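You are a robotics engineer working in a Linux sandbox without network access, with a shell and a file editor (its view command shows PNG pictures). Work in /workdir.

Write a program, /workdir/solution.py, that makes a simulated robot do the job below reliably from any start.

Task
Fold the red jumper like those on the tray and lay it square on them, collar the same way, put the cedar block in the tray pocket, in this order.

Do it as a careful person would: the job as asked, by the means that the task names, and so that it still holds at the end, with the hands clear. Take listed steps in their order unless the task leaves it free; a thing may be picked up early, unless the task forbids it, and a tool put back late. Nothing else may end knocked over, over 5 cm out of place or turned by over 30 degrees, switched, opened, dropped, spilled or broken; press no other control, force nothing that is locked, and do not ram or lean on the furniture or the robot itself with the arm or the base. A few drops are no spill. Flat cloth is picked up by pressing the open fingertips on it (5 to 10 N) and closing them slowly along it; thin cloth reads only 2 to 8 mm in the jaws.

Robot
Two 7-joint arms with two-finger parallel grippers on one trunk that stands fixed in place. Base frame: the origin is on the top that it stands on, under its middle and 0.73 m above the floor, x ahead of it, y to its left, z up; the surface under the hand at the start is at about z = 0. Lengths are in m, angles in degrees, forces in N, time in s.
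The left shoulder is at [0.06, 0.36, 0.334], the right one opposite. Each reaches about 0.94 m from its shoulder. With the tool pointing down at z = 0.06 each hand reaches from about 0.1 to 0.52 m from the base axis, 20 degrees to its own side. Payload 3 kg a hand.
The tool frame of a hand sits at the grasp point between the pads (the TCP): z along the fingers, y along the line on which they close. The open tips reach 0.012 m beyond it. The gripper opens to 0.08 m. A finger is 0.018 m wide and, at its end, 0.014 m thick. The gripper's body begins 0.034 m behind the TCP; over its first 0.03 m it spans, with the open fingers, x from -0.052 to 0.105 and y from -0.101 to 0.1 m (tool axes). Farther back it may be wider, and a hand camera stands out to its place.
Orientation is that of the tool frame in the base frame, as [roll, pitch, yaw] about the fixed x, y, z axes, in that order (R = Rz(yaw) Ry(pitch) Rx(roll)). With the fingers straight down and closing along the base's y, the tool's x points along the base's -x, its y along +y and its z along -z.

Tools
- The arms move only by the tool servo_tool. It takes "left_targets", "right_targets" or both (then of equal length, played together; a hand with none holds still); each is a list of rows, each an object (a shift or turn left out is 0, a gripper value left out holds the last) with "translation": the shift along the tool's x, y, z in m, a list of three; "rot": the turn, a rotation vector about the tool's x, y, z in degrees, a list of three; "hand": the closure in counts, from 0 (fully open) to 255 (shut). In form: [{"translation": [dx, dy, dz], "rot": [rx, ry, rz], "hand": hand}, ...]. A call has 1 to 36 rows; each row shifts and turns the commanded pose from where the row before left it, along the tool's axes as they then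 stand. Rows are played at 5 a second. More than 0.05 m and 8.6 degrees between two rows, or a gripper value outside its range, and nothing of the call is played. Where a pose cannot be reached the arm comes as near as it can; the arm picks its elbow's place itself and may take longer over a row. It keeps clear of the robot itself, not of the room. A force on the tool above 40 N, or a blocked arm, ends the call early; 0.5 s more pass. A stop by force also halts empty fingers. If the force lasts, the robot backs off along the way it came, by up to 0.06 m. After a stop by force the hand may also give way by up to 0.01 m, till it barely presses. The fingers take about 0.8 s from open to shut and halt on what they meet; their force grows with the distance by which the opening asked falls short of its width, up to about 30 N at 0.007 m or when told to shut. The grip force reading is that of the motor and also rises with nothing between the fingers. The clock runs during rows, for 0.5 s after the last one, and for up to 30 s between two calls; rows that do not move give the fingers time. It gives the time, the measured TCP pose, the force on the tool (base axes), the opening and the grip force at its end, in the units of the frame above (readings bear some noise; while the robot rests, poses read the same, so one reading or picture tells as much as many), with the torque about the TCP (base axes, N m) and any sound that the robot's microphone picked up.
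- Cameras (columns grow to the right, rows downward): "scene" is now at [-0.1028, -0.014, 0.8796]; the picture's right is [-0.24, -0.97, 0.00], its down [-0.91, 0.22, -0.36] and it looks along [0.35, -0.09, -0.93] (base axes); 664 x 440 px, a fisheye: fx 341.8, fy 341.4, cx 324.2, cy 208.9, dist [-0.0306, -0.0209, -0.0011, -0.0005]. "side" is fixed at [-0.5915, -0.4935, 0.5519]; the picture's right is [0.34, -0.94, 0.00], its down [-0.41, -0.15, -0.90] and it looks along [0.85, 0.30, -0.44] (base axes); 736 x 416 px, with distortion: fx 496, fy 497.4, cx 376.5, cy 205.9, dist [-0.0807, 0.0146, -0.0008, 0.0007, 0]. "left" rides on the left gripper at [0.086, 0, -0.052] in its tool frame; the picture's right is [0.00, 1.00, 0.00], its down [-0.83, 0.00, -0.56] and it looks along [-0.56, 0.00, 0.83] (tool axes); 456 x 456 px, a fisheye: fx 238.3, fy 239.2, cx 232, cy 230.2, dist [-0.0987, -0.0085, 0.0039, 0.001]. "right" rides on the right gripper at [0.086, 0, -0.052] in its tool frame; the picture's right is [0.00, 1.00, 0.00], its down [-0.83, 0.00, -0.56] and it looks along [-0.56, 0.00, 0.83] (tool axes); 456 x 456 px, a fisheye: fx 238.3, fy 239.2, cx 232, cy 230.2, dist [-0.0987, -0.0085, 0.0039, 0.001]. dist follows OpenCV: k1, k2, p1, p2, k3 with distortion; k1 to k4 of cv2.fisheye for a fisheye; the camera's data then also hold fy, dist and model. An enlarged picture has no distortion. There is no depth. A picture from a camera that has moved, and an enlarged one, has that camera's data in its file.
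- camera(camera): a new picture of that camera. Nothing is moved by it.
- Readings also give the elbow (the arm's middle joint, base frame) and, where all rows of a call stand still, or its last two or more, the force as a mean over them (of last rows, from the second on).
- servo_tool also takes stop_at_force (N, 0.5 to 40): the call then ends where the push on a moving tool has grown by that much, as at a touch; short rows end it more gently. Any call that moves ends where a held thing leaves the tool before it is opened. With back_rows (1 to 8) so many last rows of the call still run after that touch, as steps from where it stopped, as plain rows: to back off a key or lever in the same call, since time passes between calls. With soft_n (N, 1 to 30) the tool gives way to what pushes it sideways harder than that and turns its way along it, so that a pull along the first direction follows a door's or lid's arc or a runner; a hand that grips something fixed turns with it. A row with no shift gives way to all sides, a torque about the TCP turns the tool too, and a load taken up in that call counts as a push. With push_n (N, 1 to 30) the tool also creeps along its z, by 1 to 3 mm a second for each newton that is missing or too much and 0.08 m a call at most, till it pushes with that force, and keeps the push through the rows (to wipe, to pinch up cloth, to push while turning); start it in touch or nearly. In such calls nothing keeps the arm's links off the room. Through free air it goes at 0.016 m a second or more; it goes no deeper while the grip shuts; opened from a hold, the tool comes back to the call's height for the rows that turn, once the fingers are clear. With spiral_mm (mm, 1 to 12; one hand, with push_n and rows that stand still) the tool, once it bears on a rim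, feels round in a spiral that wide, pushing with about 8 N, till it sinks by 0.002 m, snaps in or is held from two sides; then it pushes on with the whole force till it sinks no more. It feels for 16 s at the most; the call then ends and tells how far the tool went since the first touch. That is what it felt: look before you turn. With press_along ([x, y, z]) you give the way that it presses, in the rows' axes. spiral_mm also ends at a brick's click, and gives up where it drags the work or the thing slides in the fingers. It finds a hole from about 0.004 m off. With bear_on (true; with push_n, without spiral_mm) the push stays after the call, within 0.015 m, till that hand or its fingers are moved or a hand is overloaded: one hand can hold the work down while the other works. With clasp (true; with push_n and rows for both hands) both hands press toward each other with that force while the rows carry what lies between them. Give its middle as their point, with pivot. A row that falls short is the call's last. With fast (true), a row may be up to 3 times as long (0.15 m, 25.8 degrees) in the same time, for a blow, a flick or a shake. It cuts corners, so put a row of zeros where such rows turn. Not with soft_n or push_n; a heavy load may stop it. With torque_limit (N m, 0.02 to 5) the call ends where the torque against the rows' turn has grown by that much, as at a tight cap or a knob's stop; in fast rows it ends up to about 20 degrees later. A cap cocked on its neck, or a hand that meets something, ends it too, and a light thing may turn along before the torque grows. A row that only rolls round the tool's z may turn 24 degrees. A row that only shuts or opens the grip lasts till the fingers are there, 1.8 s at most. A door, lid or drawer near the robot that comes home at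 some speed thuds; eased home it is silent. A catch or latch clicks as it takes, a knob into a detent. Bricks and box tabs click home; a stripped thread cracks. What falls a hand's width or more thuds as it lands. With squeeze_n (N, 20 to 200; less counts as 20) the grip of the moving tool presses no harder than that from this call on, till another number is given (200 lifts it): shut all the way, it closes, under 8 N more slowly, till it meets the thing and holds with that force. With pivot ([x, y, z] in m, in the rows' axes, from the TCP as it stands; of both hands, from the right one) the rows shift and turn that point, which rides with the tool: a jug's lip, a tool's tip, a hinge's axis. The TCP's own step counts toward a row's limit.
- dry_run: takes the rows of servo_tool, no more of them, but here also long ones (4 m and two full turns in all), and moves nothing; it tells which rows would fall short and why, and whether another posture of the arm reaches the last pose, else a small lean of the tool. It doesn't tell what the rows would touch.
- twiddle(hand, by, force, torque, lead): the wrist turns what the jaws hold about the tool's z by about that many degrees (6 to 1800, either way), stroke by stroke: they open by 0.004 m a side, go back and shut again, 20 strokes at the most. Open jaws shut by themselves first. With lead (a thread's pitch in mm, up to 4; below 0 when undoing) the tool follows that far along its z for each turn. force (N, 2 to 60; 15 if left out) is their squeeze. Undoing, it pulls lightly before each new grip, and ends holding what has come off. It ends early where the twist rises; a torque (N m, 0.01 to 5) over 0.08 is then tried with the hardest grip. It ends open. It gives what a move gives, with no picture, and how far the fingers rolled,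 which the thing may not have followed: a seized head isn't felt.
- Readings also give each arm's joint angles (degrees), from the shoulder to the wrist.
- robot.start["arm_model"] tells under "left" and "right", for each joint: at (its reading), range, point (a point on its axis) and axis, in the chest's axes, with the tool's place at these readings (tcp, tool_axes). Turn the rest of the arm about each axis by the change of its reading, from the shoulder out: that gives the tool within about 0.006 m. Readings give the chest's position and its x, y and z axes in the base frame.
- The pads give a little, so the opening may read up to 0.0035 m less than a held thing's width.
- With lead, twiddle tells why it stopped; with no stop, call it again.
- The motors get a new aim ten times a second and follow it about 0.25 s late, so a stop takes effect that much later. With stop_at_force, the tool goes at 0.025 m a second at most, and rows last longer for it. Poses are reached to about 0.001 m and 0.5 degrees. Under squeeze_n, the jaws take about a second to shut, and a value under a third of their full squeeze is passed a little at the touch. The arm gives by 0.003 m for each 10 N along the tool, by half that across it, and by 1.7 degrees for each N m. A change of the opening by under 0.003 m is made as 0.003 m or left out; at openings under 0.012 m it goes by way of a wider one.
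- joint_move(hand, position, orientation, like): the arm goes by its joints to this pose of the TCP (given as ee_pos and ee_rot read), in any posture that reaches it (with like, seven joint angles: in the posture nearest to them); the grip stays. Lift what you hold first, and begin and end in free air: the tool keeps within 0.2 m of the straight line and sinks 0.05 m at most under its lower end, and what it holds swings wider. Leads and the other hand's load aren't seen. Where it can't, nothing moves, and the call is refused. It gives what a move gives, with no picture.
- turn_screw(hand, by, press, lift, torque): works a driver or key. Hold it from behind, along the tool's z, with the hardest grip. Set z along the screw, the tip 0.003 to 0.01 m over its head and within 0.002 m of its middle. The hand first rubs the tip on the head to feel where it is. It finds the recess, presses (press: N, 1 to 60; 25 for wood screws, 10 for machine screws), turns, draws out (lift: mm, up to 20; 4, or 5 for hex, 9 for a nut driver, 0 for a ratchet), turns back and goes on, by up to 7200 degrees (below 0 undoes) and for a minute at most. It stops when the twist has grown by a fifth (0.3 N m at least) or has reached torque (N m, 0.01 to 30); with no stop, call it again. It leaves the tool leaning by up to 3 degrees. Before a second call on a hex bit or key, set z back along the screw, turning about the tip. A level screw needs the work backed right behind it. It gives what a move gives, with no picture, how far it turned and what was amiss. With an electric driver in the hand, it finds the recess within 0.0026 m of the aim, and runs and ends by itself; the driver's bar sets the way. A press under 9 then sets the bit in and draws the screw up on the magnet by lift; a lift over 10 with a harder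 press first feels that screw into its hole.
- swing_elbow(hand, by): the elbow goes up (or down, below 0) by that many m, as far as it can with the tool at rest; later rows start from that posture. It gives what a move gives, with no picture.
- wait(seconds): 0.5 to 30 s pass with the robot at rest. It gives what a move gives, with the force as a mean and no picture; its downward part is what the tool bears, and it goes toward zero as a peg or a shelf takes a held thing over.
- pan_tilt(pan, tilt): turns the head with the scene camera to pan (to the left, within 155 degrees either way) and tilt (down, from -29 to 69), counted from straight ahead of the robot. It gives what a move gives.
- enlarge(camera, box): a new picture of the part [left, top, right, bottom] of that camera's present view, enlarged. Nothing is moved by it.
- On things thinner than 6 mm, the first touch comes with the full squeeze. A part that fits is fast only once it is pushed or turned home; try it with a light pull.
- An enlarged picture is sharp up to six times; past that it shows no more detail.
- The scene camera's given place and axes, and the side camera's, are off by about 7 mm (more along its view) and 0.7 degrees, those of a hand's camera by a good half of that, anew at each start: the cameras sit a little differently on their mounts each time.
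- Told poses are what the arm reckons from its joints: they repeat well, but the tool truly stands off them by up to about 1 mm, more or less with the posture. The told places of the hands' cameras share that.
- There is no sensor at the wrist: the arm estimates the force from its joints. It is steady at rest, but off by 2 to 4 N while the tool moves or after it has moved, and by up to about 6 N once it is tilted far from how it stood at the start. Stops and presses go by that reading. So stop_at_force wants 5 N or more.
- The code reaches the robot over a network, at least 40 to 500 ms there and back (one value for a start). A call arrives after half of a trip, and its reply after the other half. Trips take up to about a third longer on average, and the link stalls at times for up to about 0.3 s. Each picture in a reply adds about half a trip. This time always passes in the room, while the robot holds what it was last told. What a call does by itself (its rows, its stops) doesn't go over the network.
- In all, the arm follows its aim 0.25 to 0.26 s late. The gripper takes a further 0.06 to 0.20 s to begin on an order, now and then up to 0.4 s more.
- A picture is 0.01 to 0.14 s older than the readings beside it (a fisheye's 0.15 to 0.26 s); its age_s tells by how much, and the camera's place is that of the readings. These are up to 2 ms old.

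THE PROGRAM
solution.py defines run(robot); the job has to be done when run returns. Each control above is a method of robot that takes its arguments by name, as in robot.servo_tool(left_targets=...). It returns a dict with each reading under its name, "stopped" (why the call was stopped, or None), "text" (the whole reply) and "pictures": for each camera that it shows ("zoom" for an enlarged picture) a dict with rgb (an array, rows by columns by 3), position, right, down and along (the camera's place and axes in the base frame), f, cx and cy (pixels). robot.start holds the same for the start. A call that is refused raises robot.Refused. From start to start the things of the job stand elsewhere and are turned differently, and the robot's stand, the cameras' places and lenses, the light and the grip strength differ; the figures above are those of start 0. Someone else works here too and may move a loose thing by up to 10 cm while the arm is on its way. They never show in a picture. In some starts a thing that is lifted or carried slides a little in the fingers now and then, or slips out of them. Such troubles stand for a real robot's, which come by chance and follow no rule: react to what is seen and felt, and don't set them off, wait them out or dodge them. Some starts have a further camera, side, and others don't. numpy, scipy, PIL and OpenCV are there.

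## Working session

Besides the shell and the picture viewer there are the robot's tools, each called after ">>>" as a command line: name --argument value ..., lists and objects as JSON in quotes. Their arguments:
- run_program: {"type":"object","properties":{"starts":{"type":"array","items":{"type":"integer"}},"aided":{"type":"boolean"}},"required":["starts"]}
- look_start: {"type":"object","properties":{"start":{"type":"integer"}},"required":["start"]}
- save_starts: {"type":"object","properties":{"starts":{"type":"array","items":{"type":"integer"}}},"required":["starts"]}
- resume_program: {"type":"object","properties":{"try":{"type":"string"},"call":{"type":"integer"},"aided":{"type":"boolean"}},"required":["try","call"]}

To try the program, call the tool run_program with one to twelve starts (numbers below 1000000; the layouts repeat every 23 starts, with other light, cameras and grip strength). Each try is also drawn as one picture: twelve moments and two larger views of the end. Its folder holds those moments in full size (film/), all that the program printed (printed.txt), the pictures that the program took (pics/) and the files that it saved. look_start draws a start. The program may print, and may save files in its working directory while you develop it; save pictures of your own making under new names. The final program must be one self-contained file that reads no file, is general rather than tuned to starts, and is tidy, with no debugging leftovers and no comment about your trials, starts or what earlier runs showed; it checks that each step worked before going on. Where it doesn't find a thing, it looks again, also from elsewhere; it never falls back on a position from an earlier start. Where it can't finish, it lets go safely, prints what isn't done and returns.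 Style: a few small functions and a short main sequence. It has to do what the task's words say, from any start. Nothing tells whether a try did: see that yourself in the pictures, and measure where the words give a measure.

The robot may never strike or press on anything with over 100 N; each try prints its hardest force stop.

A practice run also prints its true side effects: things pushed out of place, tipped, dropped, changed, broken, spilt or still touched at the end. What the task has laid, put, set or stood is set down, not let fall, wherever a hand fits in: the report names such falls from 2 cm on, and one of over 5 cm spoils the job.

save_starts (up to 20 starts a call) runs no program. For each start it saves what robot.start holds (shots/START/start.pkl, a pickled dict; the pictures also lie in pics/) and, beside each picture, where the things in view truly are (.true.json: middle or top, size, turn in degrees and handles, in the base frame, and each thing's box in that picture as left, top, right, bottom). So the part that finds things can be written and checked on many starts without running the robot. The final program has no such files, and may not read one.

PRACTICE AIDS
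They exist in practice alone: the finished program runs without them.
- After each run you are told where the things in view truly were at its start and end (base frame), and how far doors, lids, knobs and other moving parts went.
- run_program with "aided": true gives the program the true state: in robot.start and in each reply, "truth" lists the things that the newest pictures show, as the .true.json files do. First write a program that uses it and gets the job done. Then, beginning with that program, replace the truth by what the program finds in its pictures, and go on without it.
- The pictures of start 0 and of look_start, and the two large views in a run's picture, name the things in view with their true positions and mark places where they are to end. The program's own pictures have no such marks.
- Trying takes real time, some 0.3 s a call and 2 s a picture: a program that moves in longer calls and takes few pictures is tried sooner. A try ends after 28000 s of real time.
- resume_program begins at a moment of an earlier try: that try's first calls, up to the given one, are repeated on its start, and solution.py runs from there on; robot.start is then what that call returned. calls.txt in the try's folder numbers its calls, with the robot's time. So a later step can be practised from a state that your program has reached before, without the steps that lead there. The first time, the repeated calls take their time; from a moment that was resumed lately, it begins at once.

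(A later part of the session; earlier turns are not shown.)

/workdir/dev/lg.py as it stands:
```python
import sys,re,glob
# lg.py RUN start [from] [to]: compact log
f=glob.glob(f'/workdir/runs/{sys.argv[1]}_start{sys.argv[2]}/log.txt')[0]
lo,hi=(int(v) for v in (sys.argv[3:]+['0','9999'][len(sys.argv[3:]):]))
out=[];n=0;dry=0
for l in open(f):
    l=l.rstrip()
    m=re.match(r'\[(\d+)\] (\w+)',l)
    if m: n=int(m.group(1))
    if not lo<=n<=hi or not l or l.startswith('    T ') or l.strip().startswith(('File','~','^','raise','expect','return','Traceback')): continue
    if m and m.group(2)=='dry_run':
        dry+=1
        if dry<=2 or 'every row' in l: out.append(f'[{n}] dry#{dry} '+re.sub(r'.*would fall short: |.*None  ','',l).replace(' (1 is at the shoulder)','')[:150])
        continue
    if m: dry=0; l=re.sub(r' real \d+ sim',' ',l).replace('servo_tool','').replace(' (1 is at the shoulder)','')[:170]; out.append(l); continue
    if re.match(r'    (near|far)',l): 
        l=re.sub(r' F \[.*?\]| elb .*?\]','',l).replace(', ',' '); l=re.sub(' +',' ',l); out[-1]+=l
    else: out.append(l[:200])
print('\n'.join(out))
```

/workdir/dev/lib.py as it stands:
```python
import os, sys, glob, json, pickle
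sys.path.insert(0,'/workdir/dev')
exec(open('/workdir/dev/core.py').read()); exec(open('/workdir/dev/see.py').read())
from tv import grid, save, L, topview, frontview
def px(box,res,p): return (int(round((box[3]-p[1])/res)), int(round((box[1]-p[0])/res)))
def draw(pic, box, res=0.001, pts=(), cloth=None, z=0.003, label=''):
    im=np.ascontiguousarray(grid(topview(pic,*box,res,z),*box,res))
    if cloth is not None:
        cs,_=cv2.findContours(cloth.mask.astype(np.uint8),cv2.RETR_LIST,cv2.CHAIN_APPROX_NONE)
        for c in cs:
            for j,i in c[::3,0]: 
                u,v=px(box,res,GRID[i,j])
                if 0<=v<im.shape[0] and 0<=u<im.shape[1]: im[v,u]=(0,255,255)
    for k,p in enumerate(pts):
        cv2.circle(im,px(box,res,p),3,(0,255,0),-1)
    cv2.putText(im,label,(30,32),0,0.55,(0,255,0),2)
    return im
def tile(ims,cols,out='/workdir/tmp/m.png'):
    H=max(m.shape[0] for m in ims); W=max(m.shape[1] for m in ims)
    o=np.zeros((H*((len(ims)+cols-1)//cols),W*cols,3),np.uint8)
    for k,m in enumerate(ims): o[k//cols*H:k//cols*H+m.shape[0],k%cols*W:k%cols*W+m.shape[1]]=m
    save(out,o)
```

View /workdir/tmp/m.png

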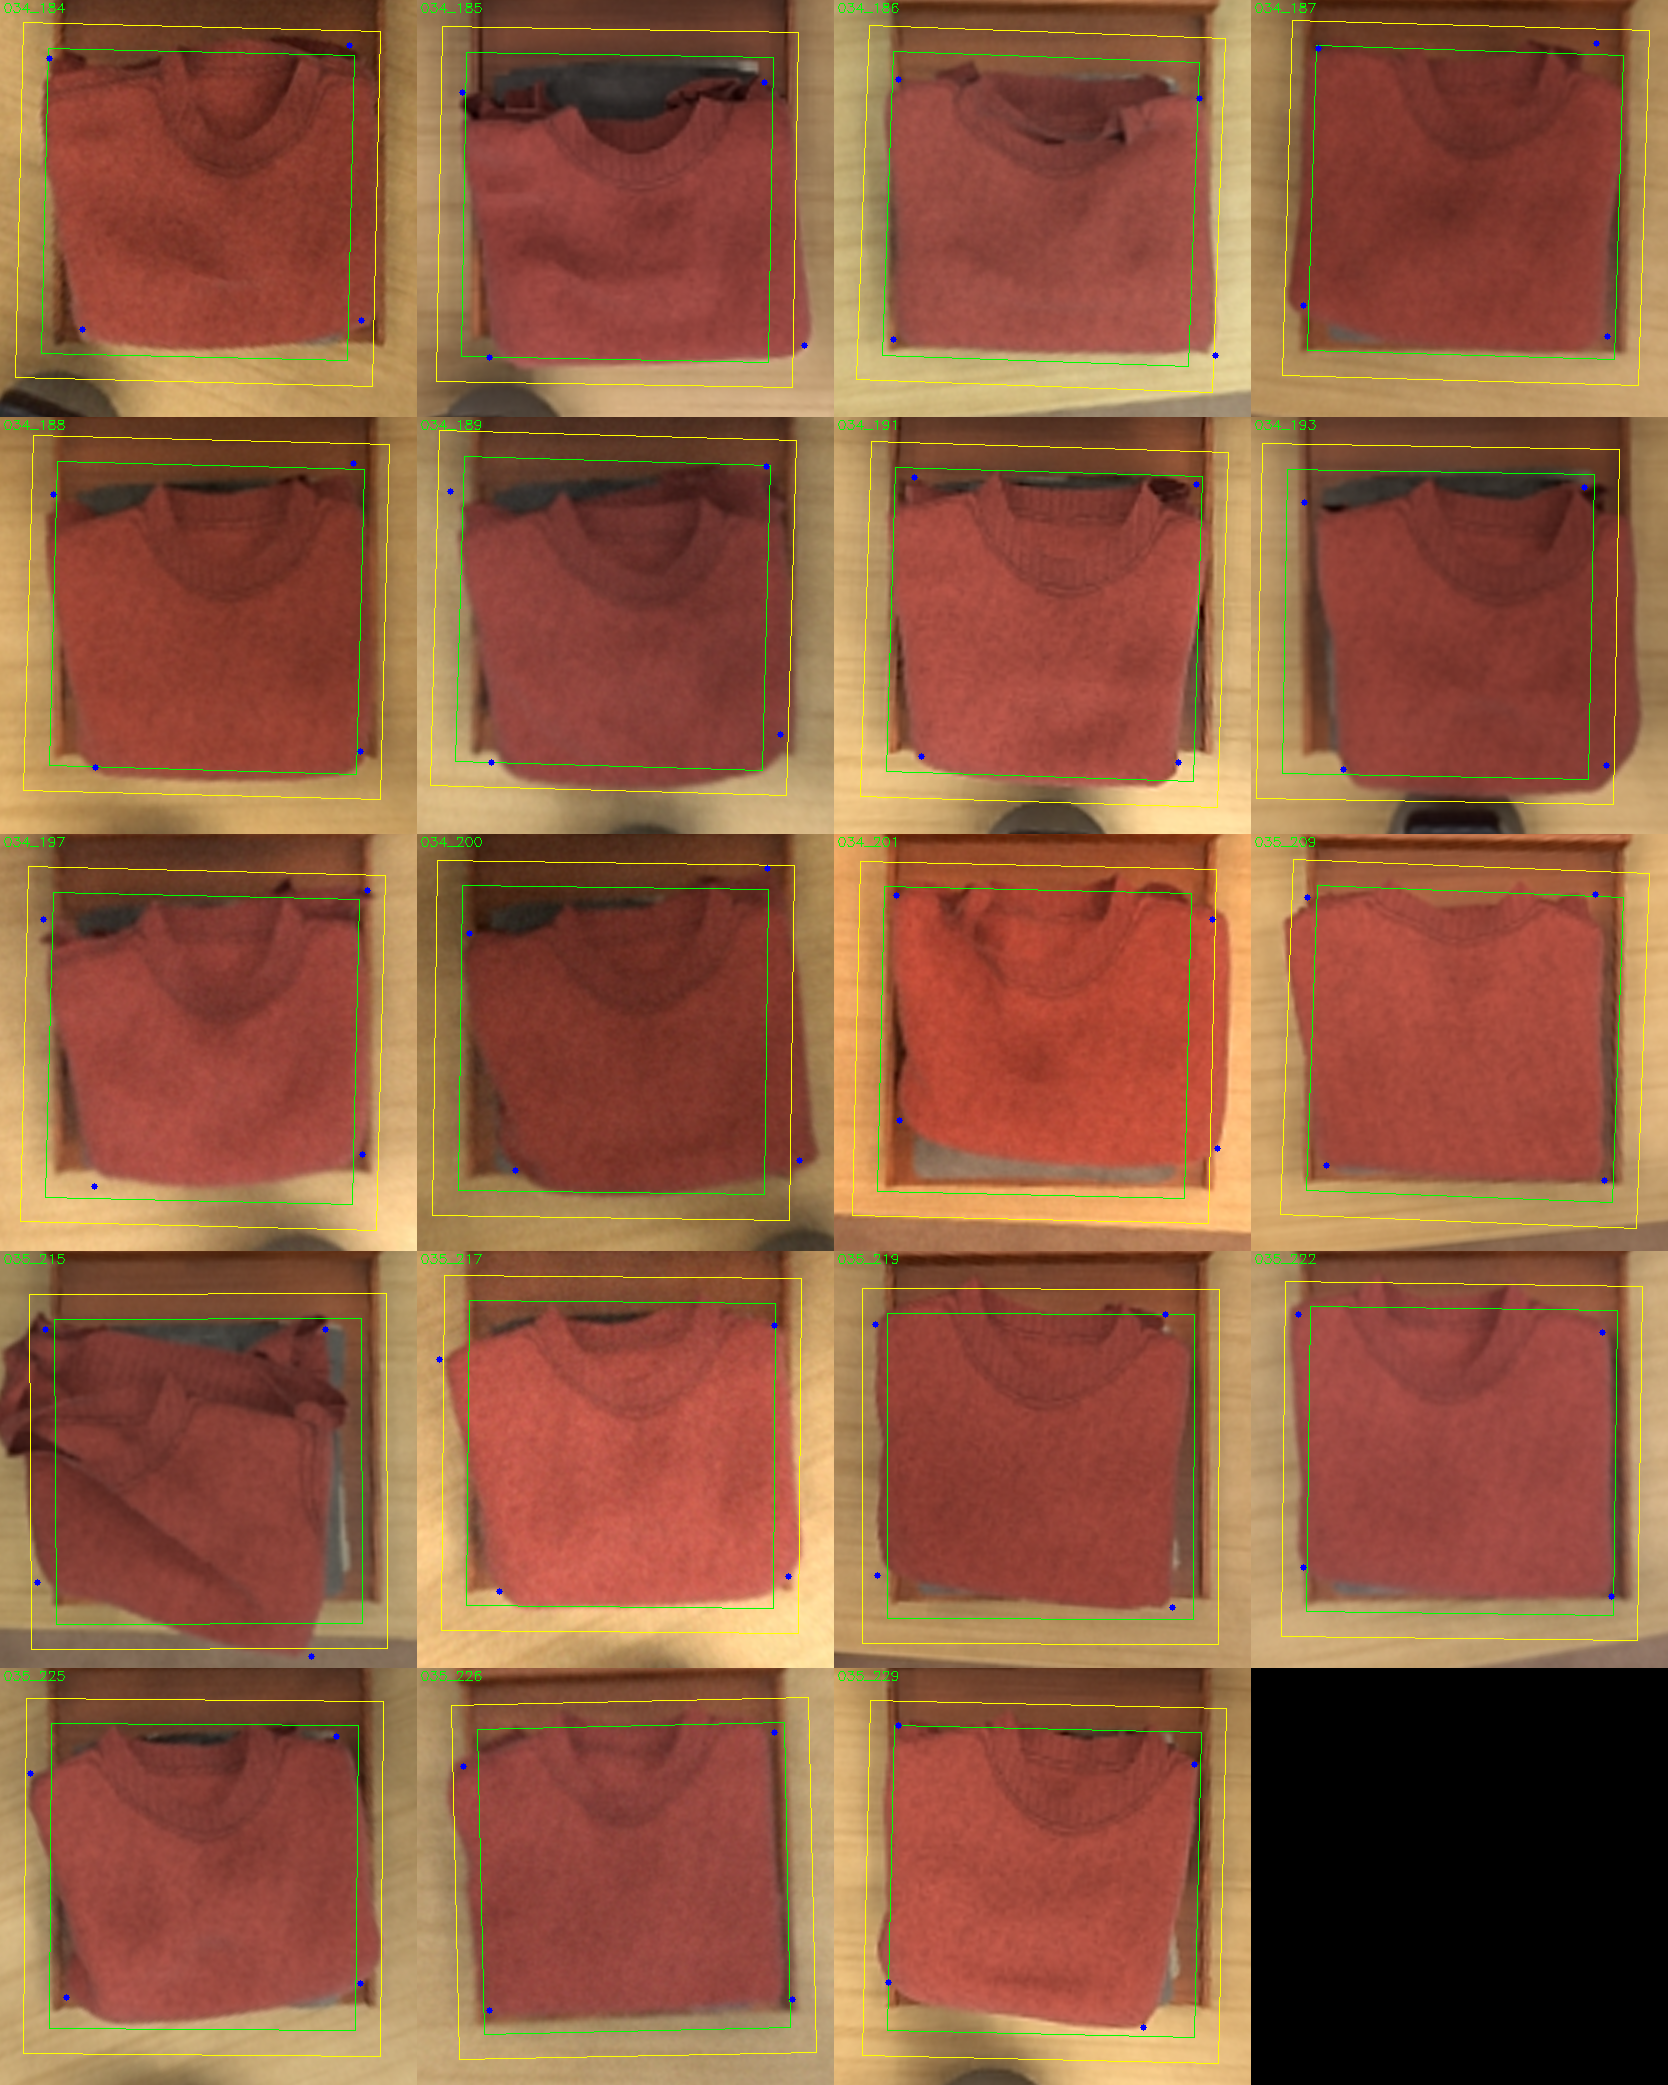

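```bash
cd /workdir; for s in 217 225 229 219 222 226 209; do echo == $s; python3 dev/lg.py 035 $s | sed -n '/^outline/,/^FINAL/p' | grep -vE "joint_move" | cut -c1-200 | grep -E "outline|tips|FINAL|^\[" | awk 'NR<=2 || NR>=7' | head -12;  grep -A30 "^tips" runs/035_start$s/log.txt | grep "    T"; done 2>&1 | cut -c1-220
```

```text
== 217
outline [-0.107  0.09 ] [-0.001  0.174] [0.    0.164] ends [-0.106  0.09 ] [-0.104  0.09 ]
outline [-0.096  0.102] [-0.008  0.166] [-0.008  0.166] ends [-0.096  0.1  ] [-0.092  0.102]
[134]   294.0 near [0.384 0.457 0.021] [-90. 2. -17.] w 0.0085 q [-52 19 33 159 40 11 -150] far [0.385 0.33 0.02 ] [90. 2. 17.] w 0.0099 q [60 57 6 83 2 22 -30]
tips [ 0.062  0.13  -0.057  0.128] aside 0.002 half 0.064
[135]   296.7 near [0.436 0.453 0.207] [-90. -12. -17.] w 0.0078 q [-38 -7 20 144 16 61 -119] far [0.436 0.328 0.203] [ 90. -12. 17.] w 0.0082 q [46 49 18 69 8 57 -37]
[137]   302.5 near [0.163 0.048 0.202] [-122. -64. -22.] w 0.0075 q [-2 -2 45 153 56 84 -116] far [ 0.095 -0.06 0.201] [ 58. -46. 7.] w 0.0078 q [36 -21 25 163 55 72 -35]
[139]   305.8 near [ 0.273 -0.02 0.1 ] [-122. -59. -2.] w 0.0075 q [9 35 36 123 23 72 -90] far [ 0.206 -0.128 0.099] [ 58. -41. 27.] w 0.0078 q [23 1 12 164 58 56 -74]
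[141]   307.2 near [ 0.273 -0.02 0.1 ] [-122. -59. -2.] w 0.0445 q [9 35 36 123 22 72 -89] far [ 0.205 -0.128 0.1 ] [ 58. -41. 27.] w 0.0445 q [23 1 12 164 58 56 -74]
[142]   310.0 near [ 0.341 -0.062 0.197] [-122. -44. -12.] w 0.0445 q [5 22 41 120 27 69 -91] far [ 0.273 -0.171 0.197] [ 58. -26. 17.] w 0.0445 q [18 -24 10 165 35 62 -55]
[143]   312.9 near [0.359 0.144 0.259] [-70. 0. 0.] w 0.0445 q [1 -31 36 156 23 53 -52] far [ 0.36 -0.257 0.26 ] [70. -7. -2.] w 0.0445 q [7 -33 12 160 7 60 -57]
FINAL size [0.197 0.167] pile [0.176 0.183] off [-0.009  0.012  0.004 -0.011] fill 0.926 neck 0.075 shoulders 0.039 truth [-0.096 -0.07   0.069 -0.086  0.109  0.058 -0.082  0.068] 0.106 0.073
    T [[0.433, 0.443, 0.215], [0.427, 0.323, 0.221], [0.439, 0.451, 0.21], [0.438, 0.342, 0.205]] [0.389, 0.378, 0.188] 0.12 0.232
    T [[0.165, 0.042, 0.215], [0.102, -0.063, 0.219], [0.166, 0.044, 0.204], [0.1, -0.047, 0.195]] [0.093, -0.008, 0.221] 0.1 0.238
    T [[0.273, -0.028, 0.11], [0.246, -0.129, 0.112], [0.276, -0.024, 0.101], [0.212, -0.115, 0.097]] [0.226, -0.083, 0.113] 0.19 0.135
    T [[0.305, -0.041, 0.059], [0.255, -0.143, 0.078], [0.291, -0.021, 0.058], [0.223, -0.121, 0.066]] [0.266, -0.096, 0.069] 0.23 0.106
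== 225
outline [-0.102  0.094] [-0.008  0.171] [-0.01  0.17] ends [-0.106  0.092] [-0.098  0.096]
outline [-0.09   0.108] [-0.008  0.166] [-0.006  0.176] ends [-0.092  0.106] [-0.086  0.11 ]
[155]   292.8 near [0.39 0.451 0.022] [-90. 3. -17.] w 0.0074 q [-51 20 33 158 39 11 -149] far [0.393 0.324 0.019] [90. 2. 17.] w 0.0101 q [59 57 6 84 3 22 -30]
tips [ 0.063  0.137 -0.057  0.135] aside 0.003 half 0.064
[156]   295.4 near [0.442 0.447 0.207] [-90. -12. -17.] w 0.007 q [-37 -6 20 143 16 61 -118] far [0.44 0.32 0.203] [ 90. -13. 17.] w 0.009 q [45 48 18 70 8 57 -38]
[158]   301.3 near [0.152 0.023 0.206] [-117. -60. -33.] w 0.0066 q [-1 -6 47 156 68 82 -119] far [ 0.094 -0.093 0.206] [ 63. -45. -2.] w 0.0086 q [32 -24 28 163 46 78 -34]
[160]   304.8 near [ 0.271 -0.04 0.101] [-117. -58. -3.] w 0.0066 q [12 35 35 121 24 71 -85] far [ 0.214 -0.154 0.1 ] [ 63. -42. 28.] w 0.0086 q [17 1 13 165 53 58 -80]
[162]   306.1 near [ 0.271 -0.04 0.101] [-117. -58. -3.] w 0.0445 q [12 35 35 121 24 71 -85] far [ 0.214 -0.153 0.1 ] [ 63. -42. 28.] w 0.0449 q [17 1 12 164 53 58 -81]
[163]   309.0 near [ 0.342 -0.074 0.197] [-117. -43. -10.] w 0.0445 q [9 23 38 118 26 69 -84] far [ 0.284 -0.189 0.197] [ 63. -27. 20.] w 0.0449 q [13 -23 9 164 36 64 -66]
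[164]   311.6 near [0.361 0.119 0.261] [-70. 0. 0.] w 0.0445 q [5 -27 34 153 19 51 -46] far [ 0.36 -0.281 0.26 ] [70. -9. -2.] w 0.0449 q [1 -33 14 159 8 63 -62]
FINAL size [0.197 0.168] pile [0.176 0.182] off [-0.007  0.015  0.009 -0.005] fill 0.896 neck 0.074 shoulders 0.022 truth [-0.092 -0.064  0.084 -0.073  0.11   0.053 -0.07   0.081] 0.107 0.074
    T [[0.437, 0.432, 0.208], [0.433, 0.312, 0.222], [0.448, 0.458, 0.186], [0.44, 0.334, 0.195]] [0.396, 0.379, 0.192] 0.12 0.228
    T [[0.143, 0.015, 0.216], [0.1, -0.088, 0.227], [0.146, 0.022, 0.184], [0.091, -0.084, 0.193]] [0.086, -0.03, 0.22] 0.11 0.233
    T [[0.26, -0.05, 0.108], [0.22, -0.16, 0.122], [0.266, -0.031, 0.08], [0.213, -0.139, 0.092]] [0.235, -0.096, 0.121] 0.18 0.138
    T [[0.3, -0.058, 0.067], [0.265, -0.166, 0.069], [0.269, -0.033, 0.058], [0.225, -0.144, 0.064]] [0.277, -0.098, 0.066] 0.22 0.107
== 229
outline [-0.087  0.096] [0.005 0.182] [0.005 0.172] ends [-0.087  0.094] [-0.084  0.094]
outline [-0.093  0.089] [-0.004  0.173] [-0.006  0.162] ends [-0.094  0.087] [-0.09   0.087]
[131]   284.1 stopped in row 2 (left hand): the held thing left the tool; the commanded pose is now the measured one near [0.395 0.45 0.023] [-86. 4. -17.] w 0.0143 q [-24 17 11 156 62 16 -160] far [0
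[132]   285.1 near [0.396 0.45 0.024] [-86. 4. -17.] w 0.0084 q [-24 17 11 155 61 16 -160] far [0.405 0.321 0.024] [94. 1. 17.] w 0.0062 q [58 57 6 83 4 24 -37]
tips [ 0.062  0.128 -0.06   0.128] aside 0.001 half 0.065
[133]   287.8 near [0.444 0.453 0.208] [-86. -11. -17.] w 0.0084 q [-15 -6 -3 144 14 59 -113] far [0.455 0.323 0.208] [ 94. -14. 17.] w 0.0057 q [45 50 17 65 9 60 -42]
[135]   293.3 near [0.111 0.049 0.202] [-93. -56. -21.] w 0.0077 q [25 -14 28 162 64 78 -85] far [ 0.107 -0.082 0.202] [ 87. -54. 9.] w 0.0055 q [38 -16 15 163 51 77 -69]
[137]   297.0 near [0.24 0.043 0.099] [-93. -26. -17.] w 0.0075 q [23 4 29 156 55 36 -89] far [ 0.234 -0.087 0.1 ] [ 87. -24. 17.] w 0.0055 q [48 -2 2 162 56 37 -89]
[139]   298.4 near [0.24 0.043 0.1 ] [-93. -26. -17.] w 0.0444 q [23 4 29 156 55 36 -89] far [ 0.234 -0.087 0.1 ] [ 87. -24. 17.] w 0.0453 q [48 -2 2 162 56 37 -89]
[140]   302.7 near [0.32 0.04 0.197] [-93. -11. -17.] w 0.0444 q [21 -12 26 154 41 39 -78] far [ 0.314 -0.092 0.197] [87. -9. 17.] w 0.0453 q [78 -24 -41 164 7 31 -53]
[141]   304.5 near [0.36 0.179 0.26 ] [-70. 0. 0.] w 0.0444 q [5 -33 27 159 18 52 -53] far [ 0.36 -0.221 0.26 ] [70. -3. -1.] w 0.0453 q [50 -36 -26 160 -17 57 -31]
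FINAL size [0.182 0.177] pile [0.175 0.185] off [-0.     0.007  0.006 -0.002] fill 0.932 neck 0.044 shoulders 0.023 truth [-0.059 -0.091  0.092 -0.063  0.086  0.087 -0.09   0.061] 0.099 0.073
    T [[0.44, 0.446, 0.195], [0.456, 0.318, 0.213], [0.45, 0.441, 0.217], [0.453, 0.369, 0.189]] [0.401, 0.37, 0.201] 0.13 0.228
    T [[0.097, 0.043, 0.197], [0.111, -0.086, 0.205], [0.119, 0.037, 0.208], [0.096, -0.039, 0.186]] [0.067, -0.031, 0.229] 0.09 0.24
    T [[0.232, 0.037, 0.087], [0.236, -0.091, 0.104], [0.246, 0.031, 0.108], [0.228, -0.041, 0.08]] [0.192, -0.032, 0.116] 0.15 0.128
    T [[0.276, 0.031, 0.07], [0.269, -0.094, 0.07], [0.27, 0.032, 0.058], [0.234, -0.044, 0.066]] [0.285, -0.047, 0.064] 0.21 0.099
== 219
outline [-0.09   0.102] [-0.004  0.182] [0.004 0.185] ends [-0.09   0.102] [-0.086  0.101]
outline [-0.092  0.1  ] [-0.006  0.18 ] [0.   0.18] ends [-0.093  0.1  ] [-0.088  0.099]
[140]   299.5 near [0.368 0.303 0.022] [-92. -6. -17.] w 0.0098 q [-31 19 39 162 43 9 -129] far [0.364 0.174 0.021] [88. -4. 17.] w 0.0081 q [54 39 7 117 35 14 -62]
tips [ 0.062  0.144 -0.06   0.145] aside 0.001 half 0.065
[141]   302.3 near [0.312 0.303 0.207] [-92. -21. -17.] w 0.0092 q [-26 -32 29 164 32 71 -113] far [0.308 0.174 0.205] [ 88. -19. 17.] w 0.0078 q [49 15 11 121 33 44 -52]
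[143]   306.6 near [ 0.454 -0.013 0.211] [-93. -1. -17.] w 0.0092 q [-24 13 65 135 5 30 -57] far [ 0.449 -0.141 0.212] [87. 1. 17.] w 0.0078 q [37 -9 -10 151 26 32 -82]
[145]   310.2 near [ 0.294 -0.004 0.098] [-93. -21. -17.] w 0.0092 q [-19 26 65 150 8 21 -56] far [ 0.286 -0.133 0.1 ] [ 87. -19. 17.] w 0.0078 q [46 -3 -6 164 49 33 -92]
[146] swing_elbow  311.8  ['left hand out of reach, approached as far as the arm can: row 1'] near [ 0.293 -0.004 0.099] [-93. -21. -17.] w 0.0092 q [11 13 41 148 41 28 -80]
[148]   317.6 near [ 0.294 -0.004 0.099] [-93. -21. -17.] w 0.0451 q [11 13 41 148 41 28 -80] far [ 0.286 -0.133 0.1 ] [ 87. -19. 17.] w 0.0448 q [46 -3 -6 164 50 33 -93]
[149]   320.5 near [ 0.213 -0. 0.198] [-93. -38. -22.] w 0.0454 q [5 -9 46 151 59 64 -84] far [ 0.206 -0.129 0.197] [ 87. -37. 12.] w 0.0448 q [45 -22 -6 165 33 64 -69]
[150]   322.7 near [0.36 0.13 0.259] [-70. 0. 0.] w 0.0454 q [-9 -34 47 154 30 55 -56] far [ 0.36 -0.272 0.259] [70. -8. -2.] w 0.0448 q [20 -32 -4 160 -2 61 -52]
[151] swing_elbow  324.2  ['left hand out of reach, approached as far as the arm can: row 1'] near [0.36 0.13 0.259] [-70. 0. 0.] w 0.0454 q [18 -25 20 155 11 50 -41]
    T [[0.315, 0.286, 0.215], [0.302, 0.16, 0.195], [0.309, 0.29, 0.211], [0.303, 0.206, 0.191]] [0.331, 0.248, 0.189] 0.1 0.231
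    T [[0.455, -0.03, 0.22], [0.446, -0.154, 0.2], [0.449, -0.026, 0.214], [0.449, -0.109, 0.196]] [0.476, -0.068, 0.203] 0.09 0.236
    T [[0.296, -0.021, 0.106], [0.279, -0.146, 0.09], [0.289, -0.017, 0.103], [0.279, -0.102, 0.086]] [0.313, -0.06, 0.085] 0.16 0.123
    T [[0.235, -0.016, 0.068], [0.223, -0.142, 0.068], [0.242, -0.013, 0.058], [0.266, -0.103, 0.069]] [0.224, -0.077, 0.075] 0.23 0.102
== 222
outline [-0.101  0.093] [0.012 0.19 ] [0.014 0.194] ends [-0.103  0.093] [-0.099  0.093]
outline [-0.089  0.105] [0.    0.174] [0.006 0.19 ] ends [-0.091  0.105] [-0.087  0.105]
[119]   255.1 near [0.356 0.329 0.023] [-90. -7. -17.] w 0.0091 q [-29 16 32 163 41 14 -128] far [0.355 0.204 0.022] [90. -8. 17.] w 0.0112 q [53 42 10 111 30 18 -58]
tips [ 0.061  0.14  -0.057  0.14 ] aside 0.002 half 0.063
[120]   257.8 near [0.3 0.327 0.208] [-90. -22. -17.] w 0.0088 q [-25 -32 23 165 27 73 -112] far [0.299 0.202 0.207] [ 90. -23. 17.] w 0.0105 q [46 19 16 115 31 46 -51]
[122]   262.2 near [0.437 0.043 0.208] [-78. 4. -17.] w 0.0088 q [-31 -7 72 145 37 28 -68] far [ 0.464 -0.078 0.206] [102. -4. 17.] w 0.0101 q [32 0 -1 140 28 37 -92]
[124]   266.1 near [0.28 0.012 0.1 ] [-78. -4. -17.] w 0.0088 q [-8 13 63 160 20 3 -44] far [ 0.307 -0.112 0.099] [102. -11. 17.] w 0.0101 q [40 0 5 162 55 24 -109]
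[126]   272.0 near [0.28 0.012 0.1 ] [-78. -4. -17.] w 0.0448 q [-8 13 64 160 20 3 -44] far [ 0.307 -0.112 0.099] [102. -11. 17.] w 0.0451 q [40 0 5 162 55 24 -109]
[127]   274.9 near [ 0.202 -0.006 0.197] [-78. -26. -17.] w 0.0448 q [-61 25 118 158 16 34 -33] far [ 0.227 -0.129 0.197] [102. -34. 17.] w 0.0451 q [34 -22 2 165 38 63 -91]
[128] swing_elbow  276.2  ['left hand out of reach, approached as far as the arm can: row 1'] near [ 0.202 -0.006 0.198] [-78. -26. -17.] w 0.0448 q [-76 17 134 157 31 38 -44]
[129]   278.5 near [0.36 0.152 0.259] [-70. 0. 0.] w 0.0448 q [-109 33 142 156 -24 53 -17] far [ 0.361 -0.247 0.259] [70. -6. -2.] w 0.0451 q [11 -32 10 160 6 59 -54]
FINAL size [0.188 0.169] pile [0.177 0.185] off [-0.003  0.008  0.011 -0.005] fill 0.994 neck 0.091 shoulders 0.024 truth [-0.091 -0.082  0.094 -0.065  0.094  0.086 -0.084  0.076] 0.104 0.07
    T [[0.312, 0.312, 0.22], [0.296, 0.182, 0.215], [0.299, 0.311, 0.219], [0.297, 0.218, 0.206]] [0.316, 0.267, 0.182] 0.11 0.228
    T [[0.447, 0.03, 0.224], [0.461, -0.097, 0.214], [0.436, 0.026, 0.219], [0.46, -0.063, 0.204]] [0.474, -0.009, 0.191] 0.09 0.229
    T [[0.291, -0.002, 0.115], [0.305, -0.132, 0.107], [0.28, -0.006, 0.111], [0.303, -0.097, 0.098]] [0.315, -0.042, 0.09] 0.16 0.122
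    T [[0.222, -0.018, 0.062], [0.25, -0.139, 0.063], [0.232, -0.015, 0.058], [0.269, -0.102, 0.067]] [0.264, -0.054, 0.085] 0.23 0.104
== 226
outline [-0.098  0.098] [0.005 0.188] [0.006 0.18 ] ends [-0.104  0.095] [-0.093  0.104]
outline [-0.09   0.106] [0.005 0.182] [0.008 0.19 ] ends [-0.095  0.103] [-0.085  0.113]
[118]   265.1 near [0.345 0.338 0.02 ] [-91. -10. -17.] w 0.009 q [-32 16 32 164 34 16 -126] far [0.342 0.212 0.022] [ 89. -10. 17.] w 0.0109 q [50 42 13 111 26 19 -55]
tips [ 0.062  0.139 -0.058  0.138] aside 0.002 half 0.064
[119]   268.0 near [0.29 0.337 0.207] [-91. -25. -17.] w 0.0082 q [-30 -32 27 165 26 76 -115] far [0.288 0.21 0.204] [ 89. -25. 17.] w 0.0101 q [44 21 20 114 32 47 -49]
[121]   272.4 near [0.43 0.028 0.209] [-90. -0. -17.] w 0.0082 q [-38 -5 79 143 36 32 -78] far [ 0.43 -0.1 0.208] [90. 0. 17.] w 0.0101 q [31 -7 2 150 29 31 -81]
[123]   276.3 near [0.269 0.03 0.1 ] [-90. -18. -19.] w 0.0082 q [-23 15 74 158 38 18 -77] far [ 0.269 -0.098 0.1 ] [ 90. -17. 14.] w 0.0101 q [41 -2 7 163 51 29 -88]
[125]   282.3 near [0.27 0.03 0.1 ] [-90. -18. -19.] w 0.0452 q [-22 15 74 158 38 18 -77] far [ 0.269 -0.098 0.1 ] [ 90. -17. 14.] w 0.0452 q [41 -2 7 163 52 30 -89]
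[126]   285.3 near [0.19 0.03 0.198] [-90. -38. -22.] w 0.0452 q [-71 27 120 162 31 42 -62] far [ 0.188 -0.098 0.197] [ 90. -37. 12.] w 0.0452 q [39 -20 6 163 41 65 -72]
[127] swing_elbow  287.1  ['left hand out of reach, approached as far as the arm can: row 1'] near [0.19 0.03 0.197] [-90. -38. -22.] w 0.0452 q [-110 14 162 159 51 54 -76]
[128]   289.6 near [0.36 0.163 0.259] [-70. 0. 0.] w 0.0452 q [-110 34 142 157 -25 54 -18] far [ 0.36 -0.236 0.26 ] [70. -5. -2.] w 0.0452 q [15 -32 8 160 5 57 -52]
[129] swing_elbow  290.9  ['left hand out of reach, approached as far as the arm can: row 1'] near [0.36 0.163 0.258] [-70. 0. 0.] w 0.0452 q [-128 29 160 158 -12 50 -27]
    T [[0.296, 0.339, 0.214], [0.28, 0.193, 0.198], [0.272, 0.345, 0.201], [0.281, 0.239, 0.2]] [0.301, 0.27, 0.183] 0.11 0.223
    T [[0.432, 0.031, 0.218], [0.423, -0.117, 0.199], [0.415, 0.036, 0.197], [0.425, -0.07, 0.202]] [0.449, -0.039, 0.192] 0.09 0.229
    T [[0.274, 0.032, 0.107], [0.262, -0.115, 0.094], [0.251, 0.038, 0.081], [0.262, -0.069, 0.095]] [0.285, -0.038, 0.084] 0.16 0.12
    T [[0.206, 0.029, 0.066], [0.205, -0.115, 0.064], [0.24, 0.038, 0.058], [0.235, -0.071, 0.067]] [0.194, -0.041, 0.06] 0.24 0.097
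== 209
outline [-0.096  0.095] [0.002 0.182] [0.012 0.183] ends [-0.096  0.094] [-0.096  0.094]
outline [-0.088  0.104] [-0.008  0.173] [0.004 0.18 ] ends [-0.088  0.104] [-0.087  0.103]
[247]   578.1 near [0.347 0.347 0.021] [-92. -8. -17.] w 0.011 q [-34 16 33 165 37 14 -130] far [0.343 0.22 0.021] [88. -7. 17.] w 0.0092 q [55 43 9 110 29 17 -54]
tips [ 0.061  0.137 -0.058  0.137] aside 0.002 half 0.064
[248]   580.7 near [0.292 0.349 0.208] [-92. -26. -17.] w 0.0099 q [-30 -31 24 164 24 75 -117] far [0.288 0.221 0.207] [ 88. -24. 17.] w 0.0088 q [47 22 16 112 32 48 -48]
[250]   584.8 near [0.447 0.056 0.205] [-82. 2. -17.] w 0.0099 q [-35 -4 73 144 34 30 -73] far [ 0.466 -0.071 0.206] [98. -2. 17.] w 0.0086 q [33 0 0 140 28 35 -87]
[252]   588.3 near [0.29 0.032 0.1 ] [-82. -3. -17.] w 0.0099 q [-13 12 67 161 28 2 -57] far [ 0.308 -0.093 0.1 ] [98. -7. 17.] w 0.0086 q [42 1 8 161 59 19 -105]
[254]   589.5 near [0.29 0.032 0.1 ] [-82. -3. -17.] w 0.0449 q [-12 12 67 161 28 2 -57] far [ 0.308 -0.094 0.1 ] [98. -7. 17.] w 0.0444 q [42 1 8 161 59 19 -105]
[255]   592.3 near [0.211 0.022 0.197] [-82. -25. -17.] w 0.0449 q [-73 26 126 161 16 36 -40] far [ 0.228 -0.105 0.197] [ 98. -30. 17.] w 0.0447 q [37 -22 4 164 41 58 -85]
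[256] swing_elbow  593.7  ['left hand out of reach, approached as far as the arm can: row 1'] near [0.21 0.022 0.197] [-82. -25. -17.] w 0.0449 q [-92 18 148 160 33 40 -52]
[257]   595.6 near [0.36 0.171 0.26 ] [-70. 0. 0.] w 0.0449 q [-111 36 142 158 -26 55 -18] far [ 0.36 -0.229 0.26 ] [70. -4. -2.] w 0.0447 q [13 -33 11 160 7 56 -52]
[258] swing_elbow  596.9  ['left hand out of reach, approached as far as the arm can: row 1'] near [0.36 0.17 0.26] [-70. 0. 0.] w 0.0449 q [-129 30 160 158 -13 51 -28]
    T [[0.297, 0.223, 0.226], [0.3, 0.35, 0.213], [0.28, 0.238, 0.194], [0.293, 0.338, 0.223]] [0.302, 0.278, 0.18] 0.12 0.234
    T [[0.465, -0.069, 0.227], [0.452, 0.058, 0.213], [0.461, -0.055, 0.19], [0.445, 0.044, 0.22]] [0.48, -0.011, 0.184] 0.11 0.232
    T [[0.308, -0.091, 0.121], [0.296, 0.035, 0.108], [0.302, -0.077, 0.085], [0.289, 0.021, 0.114]] [0.323, -0.033, 0.087] 0.15 0.126
    T [[0.24, -0.1, 0.062], [0.229, 0.028, 0.068], [0.281, -0.077, 0.069], [0.238, 0.023, 0.058]] [0.251, -0.044, 0.074] 0.23 0.106
```

```bash
cd /workdir; M=0.45 python3 dev/raw.py 035 two,over,down 330 5 217,225,229
```

```text
12
```

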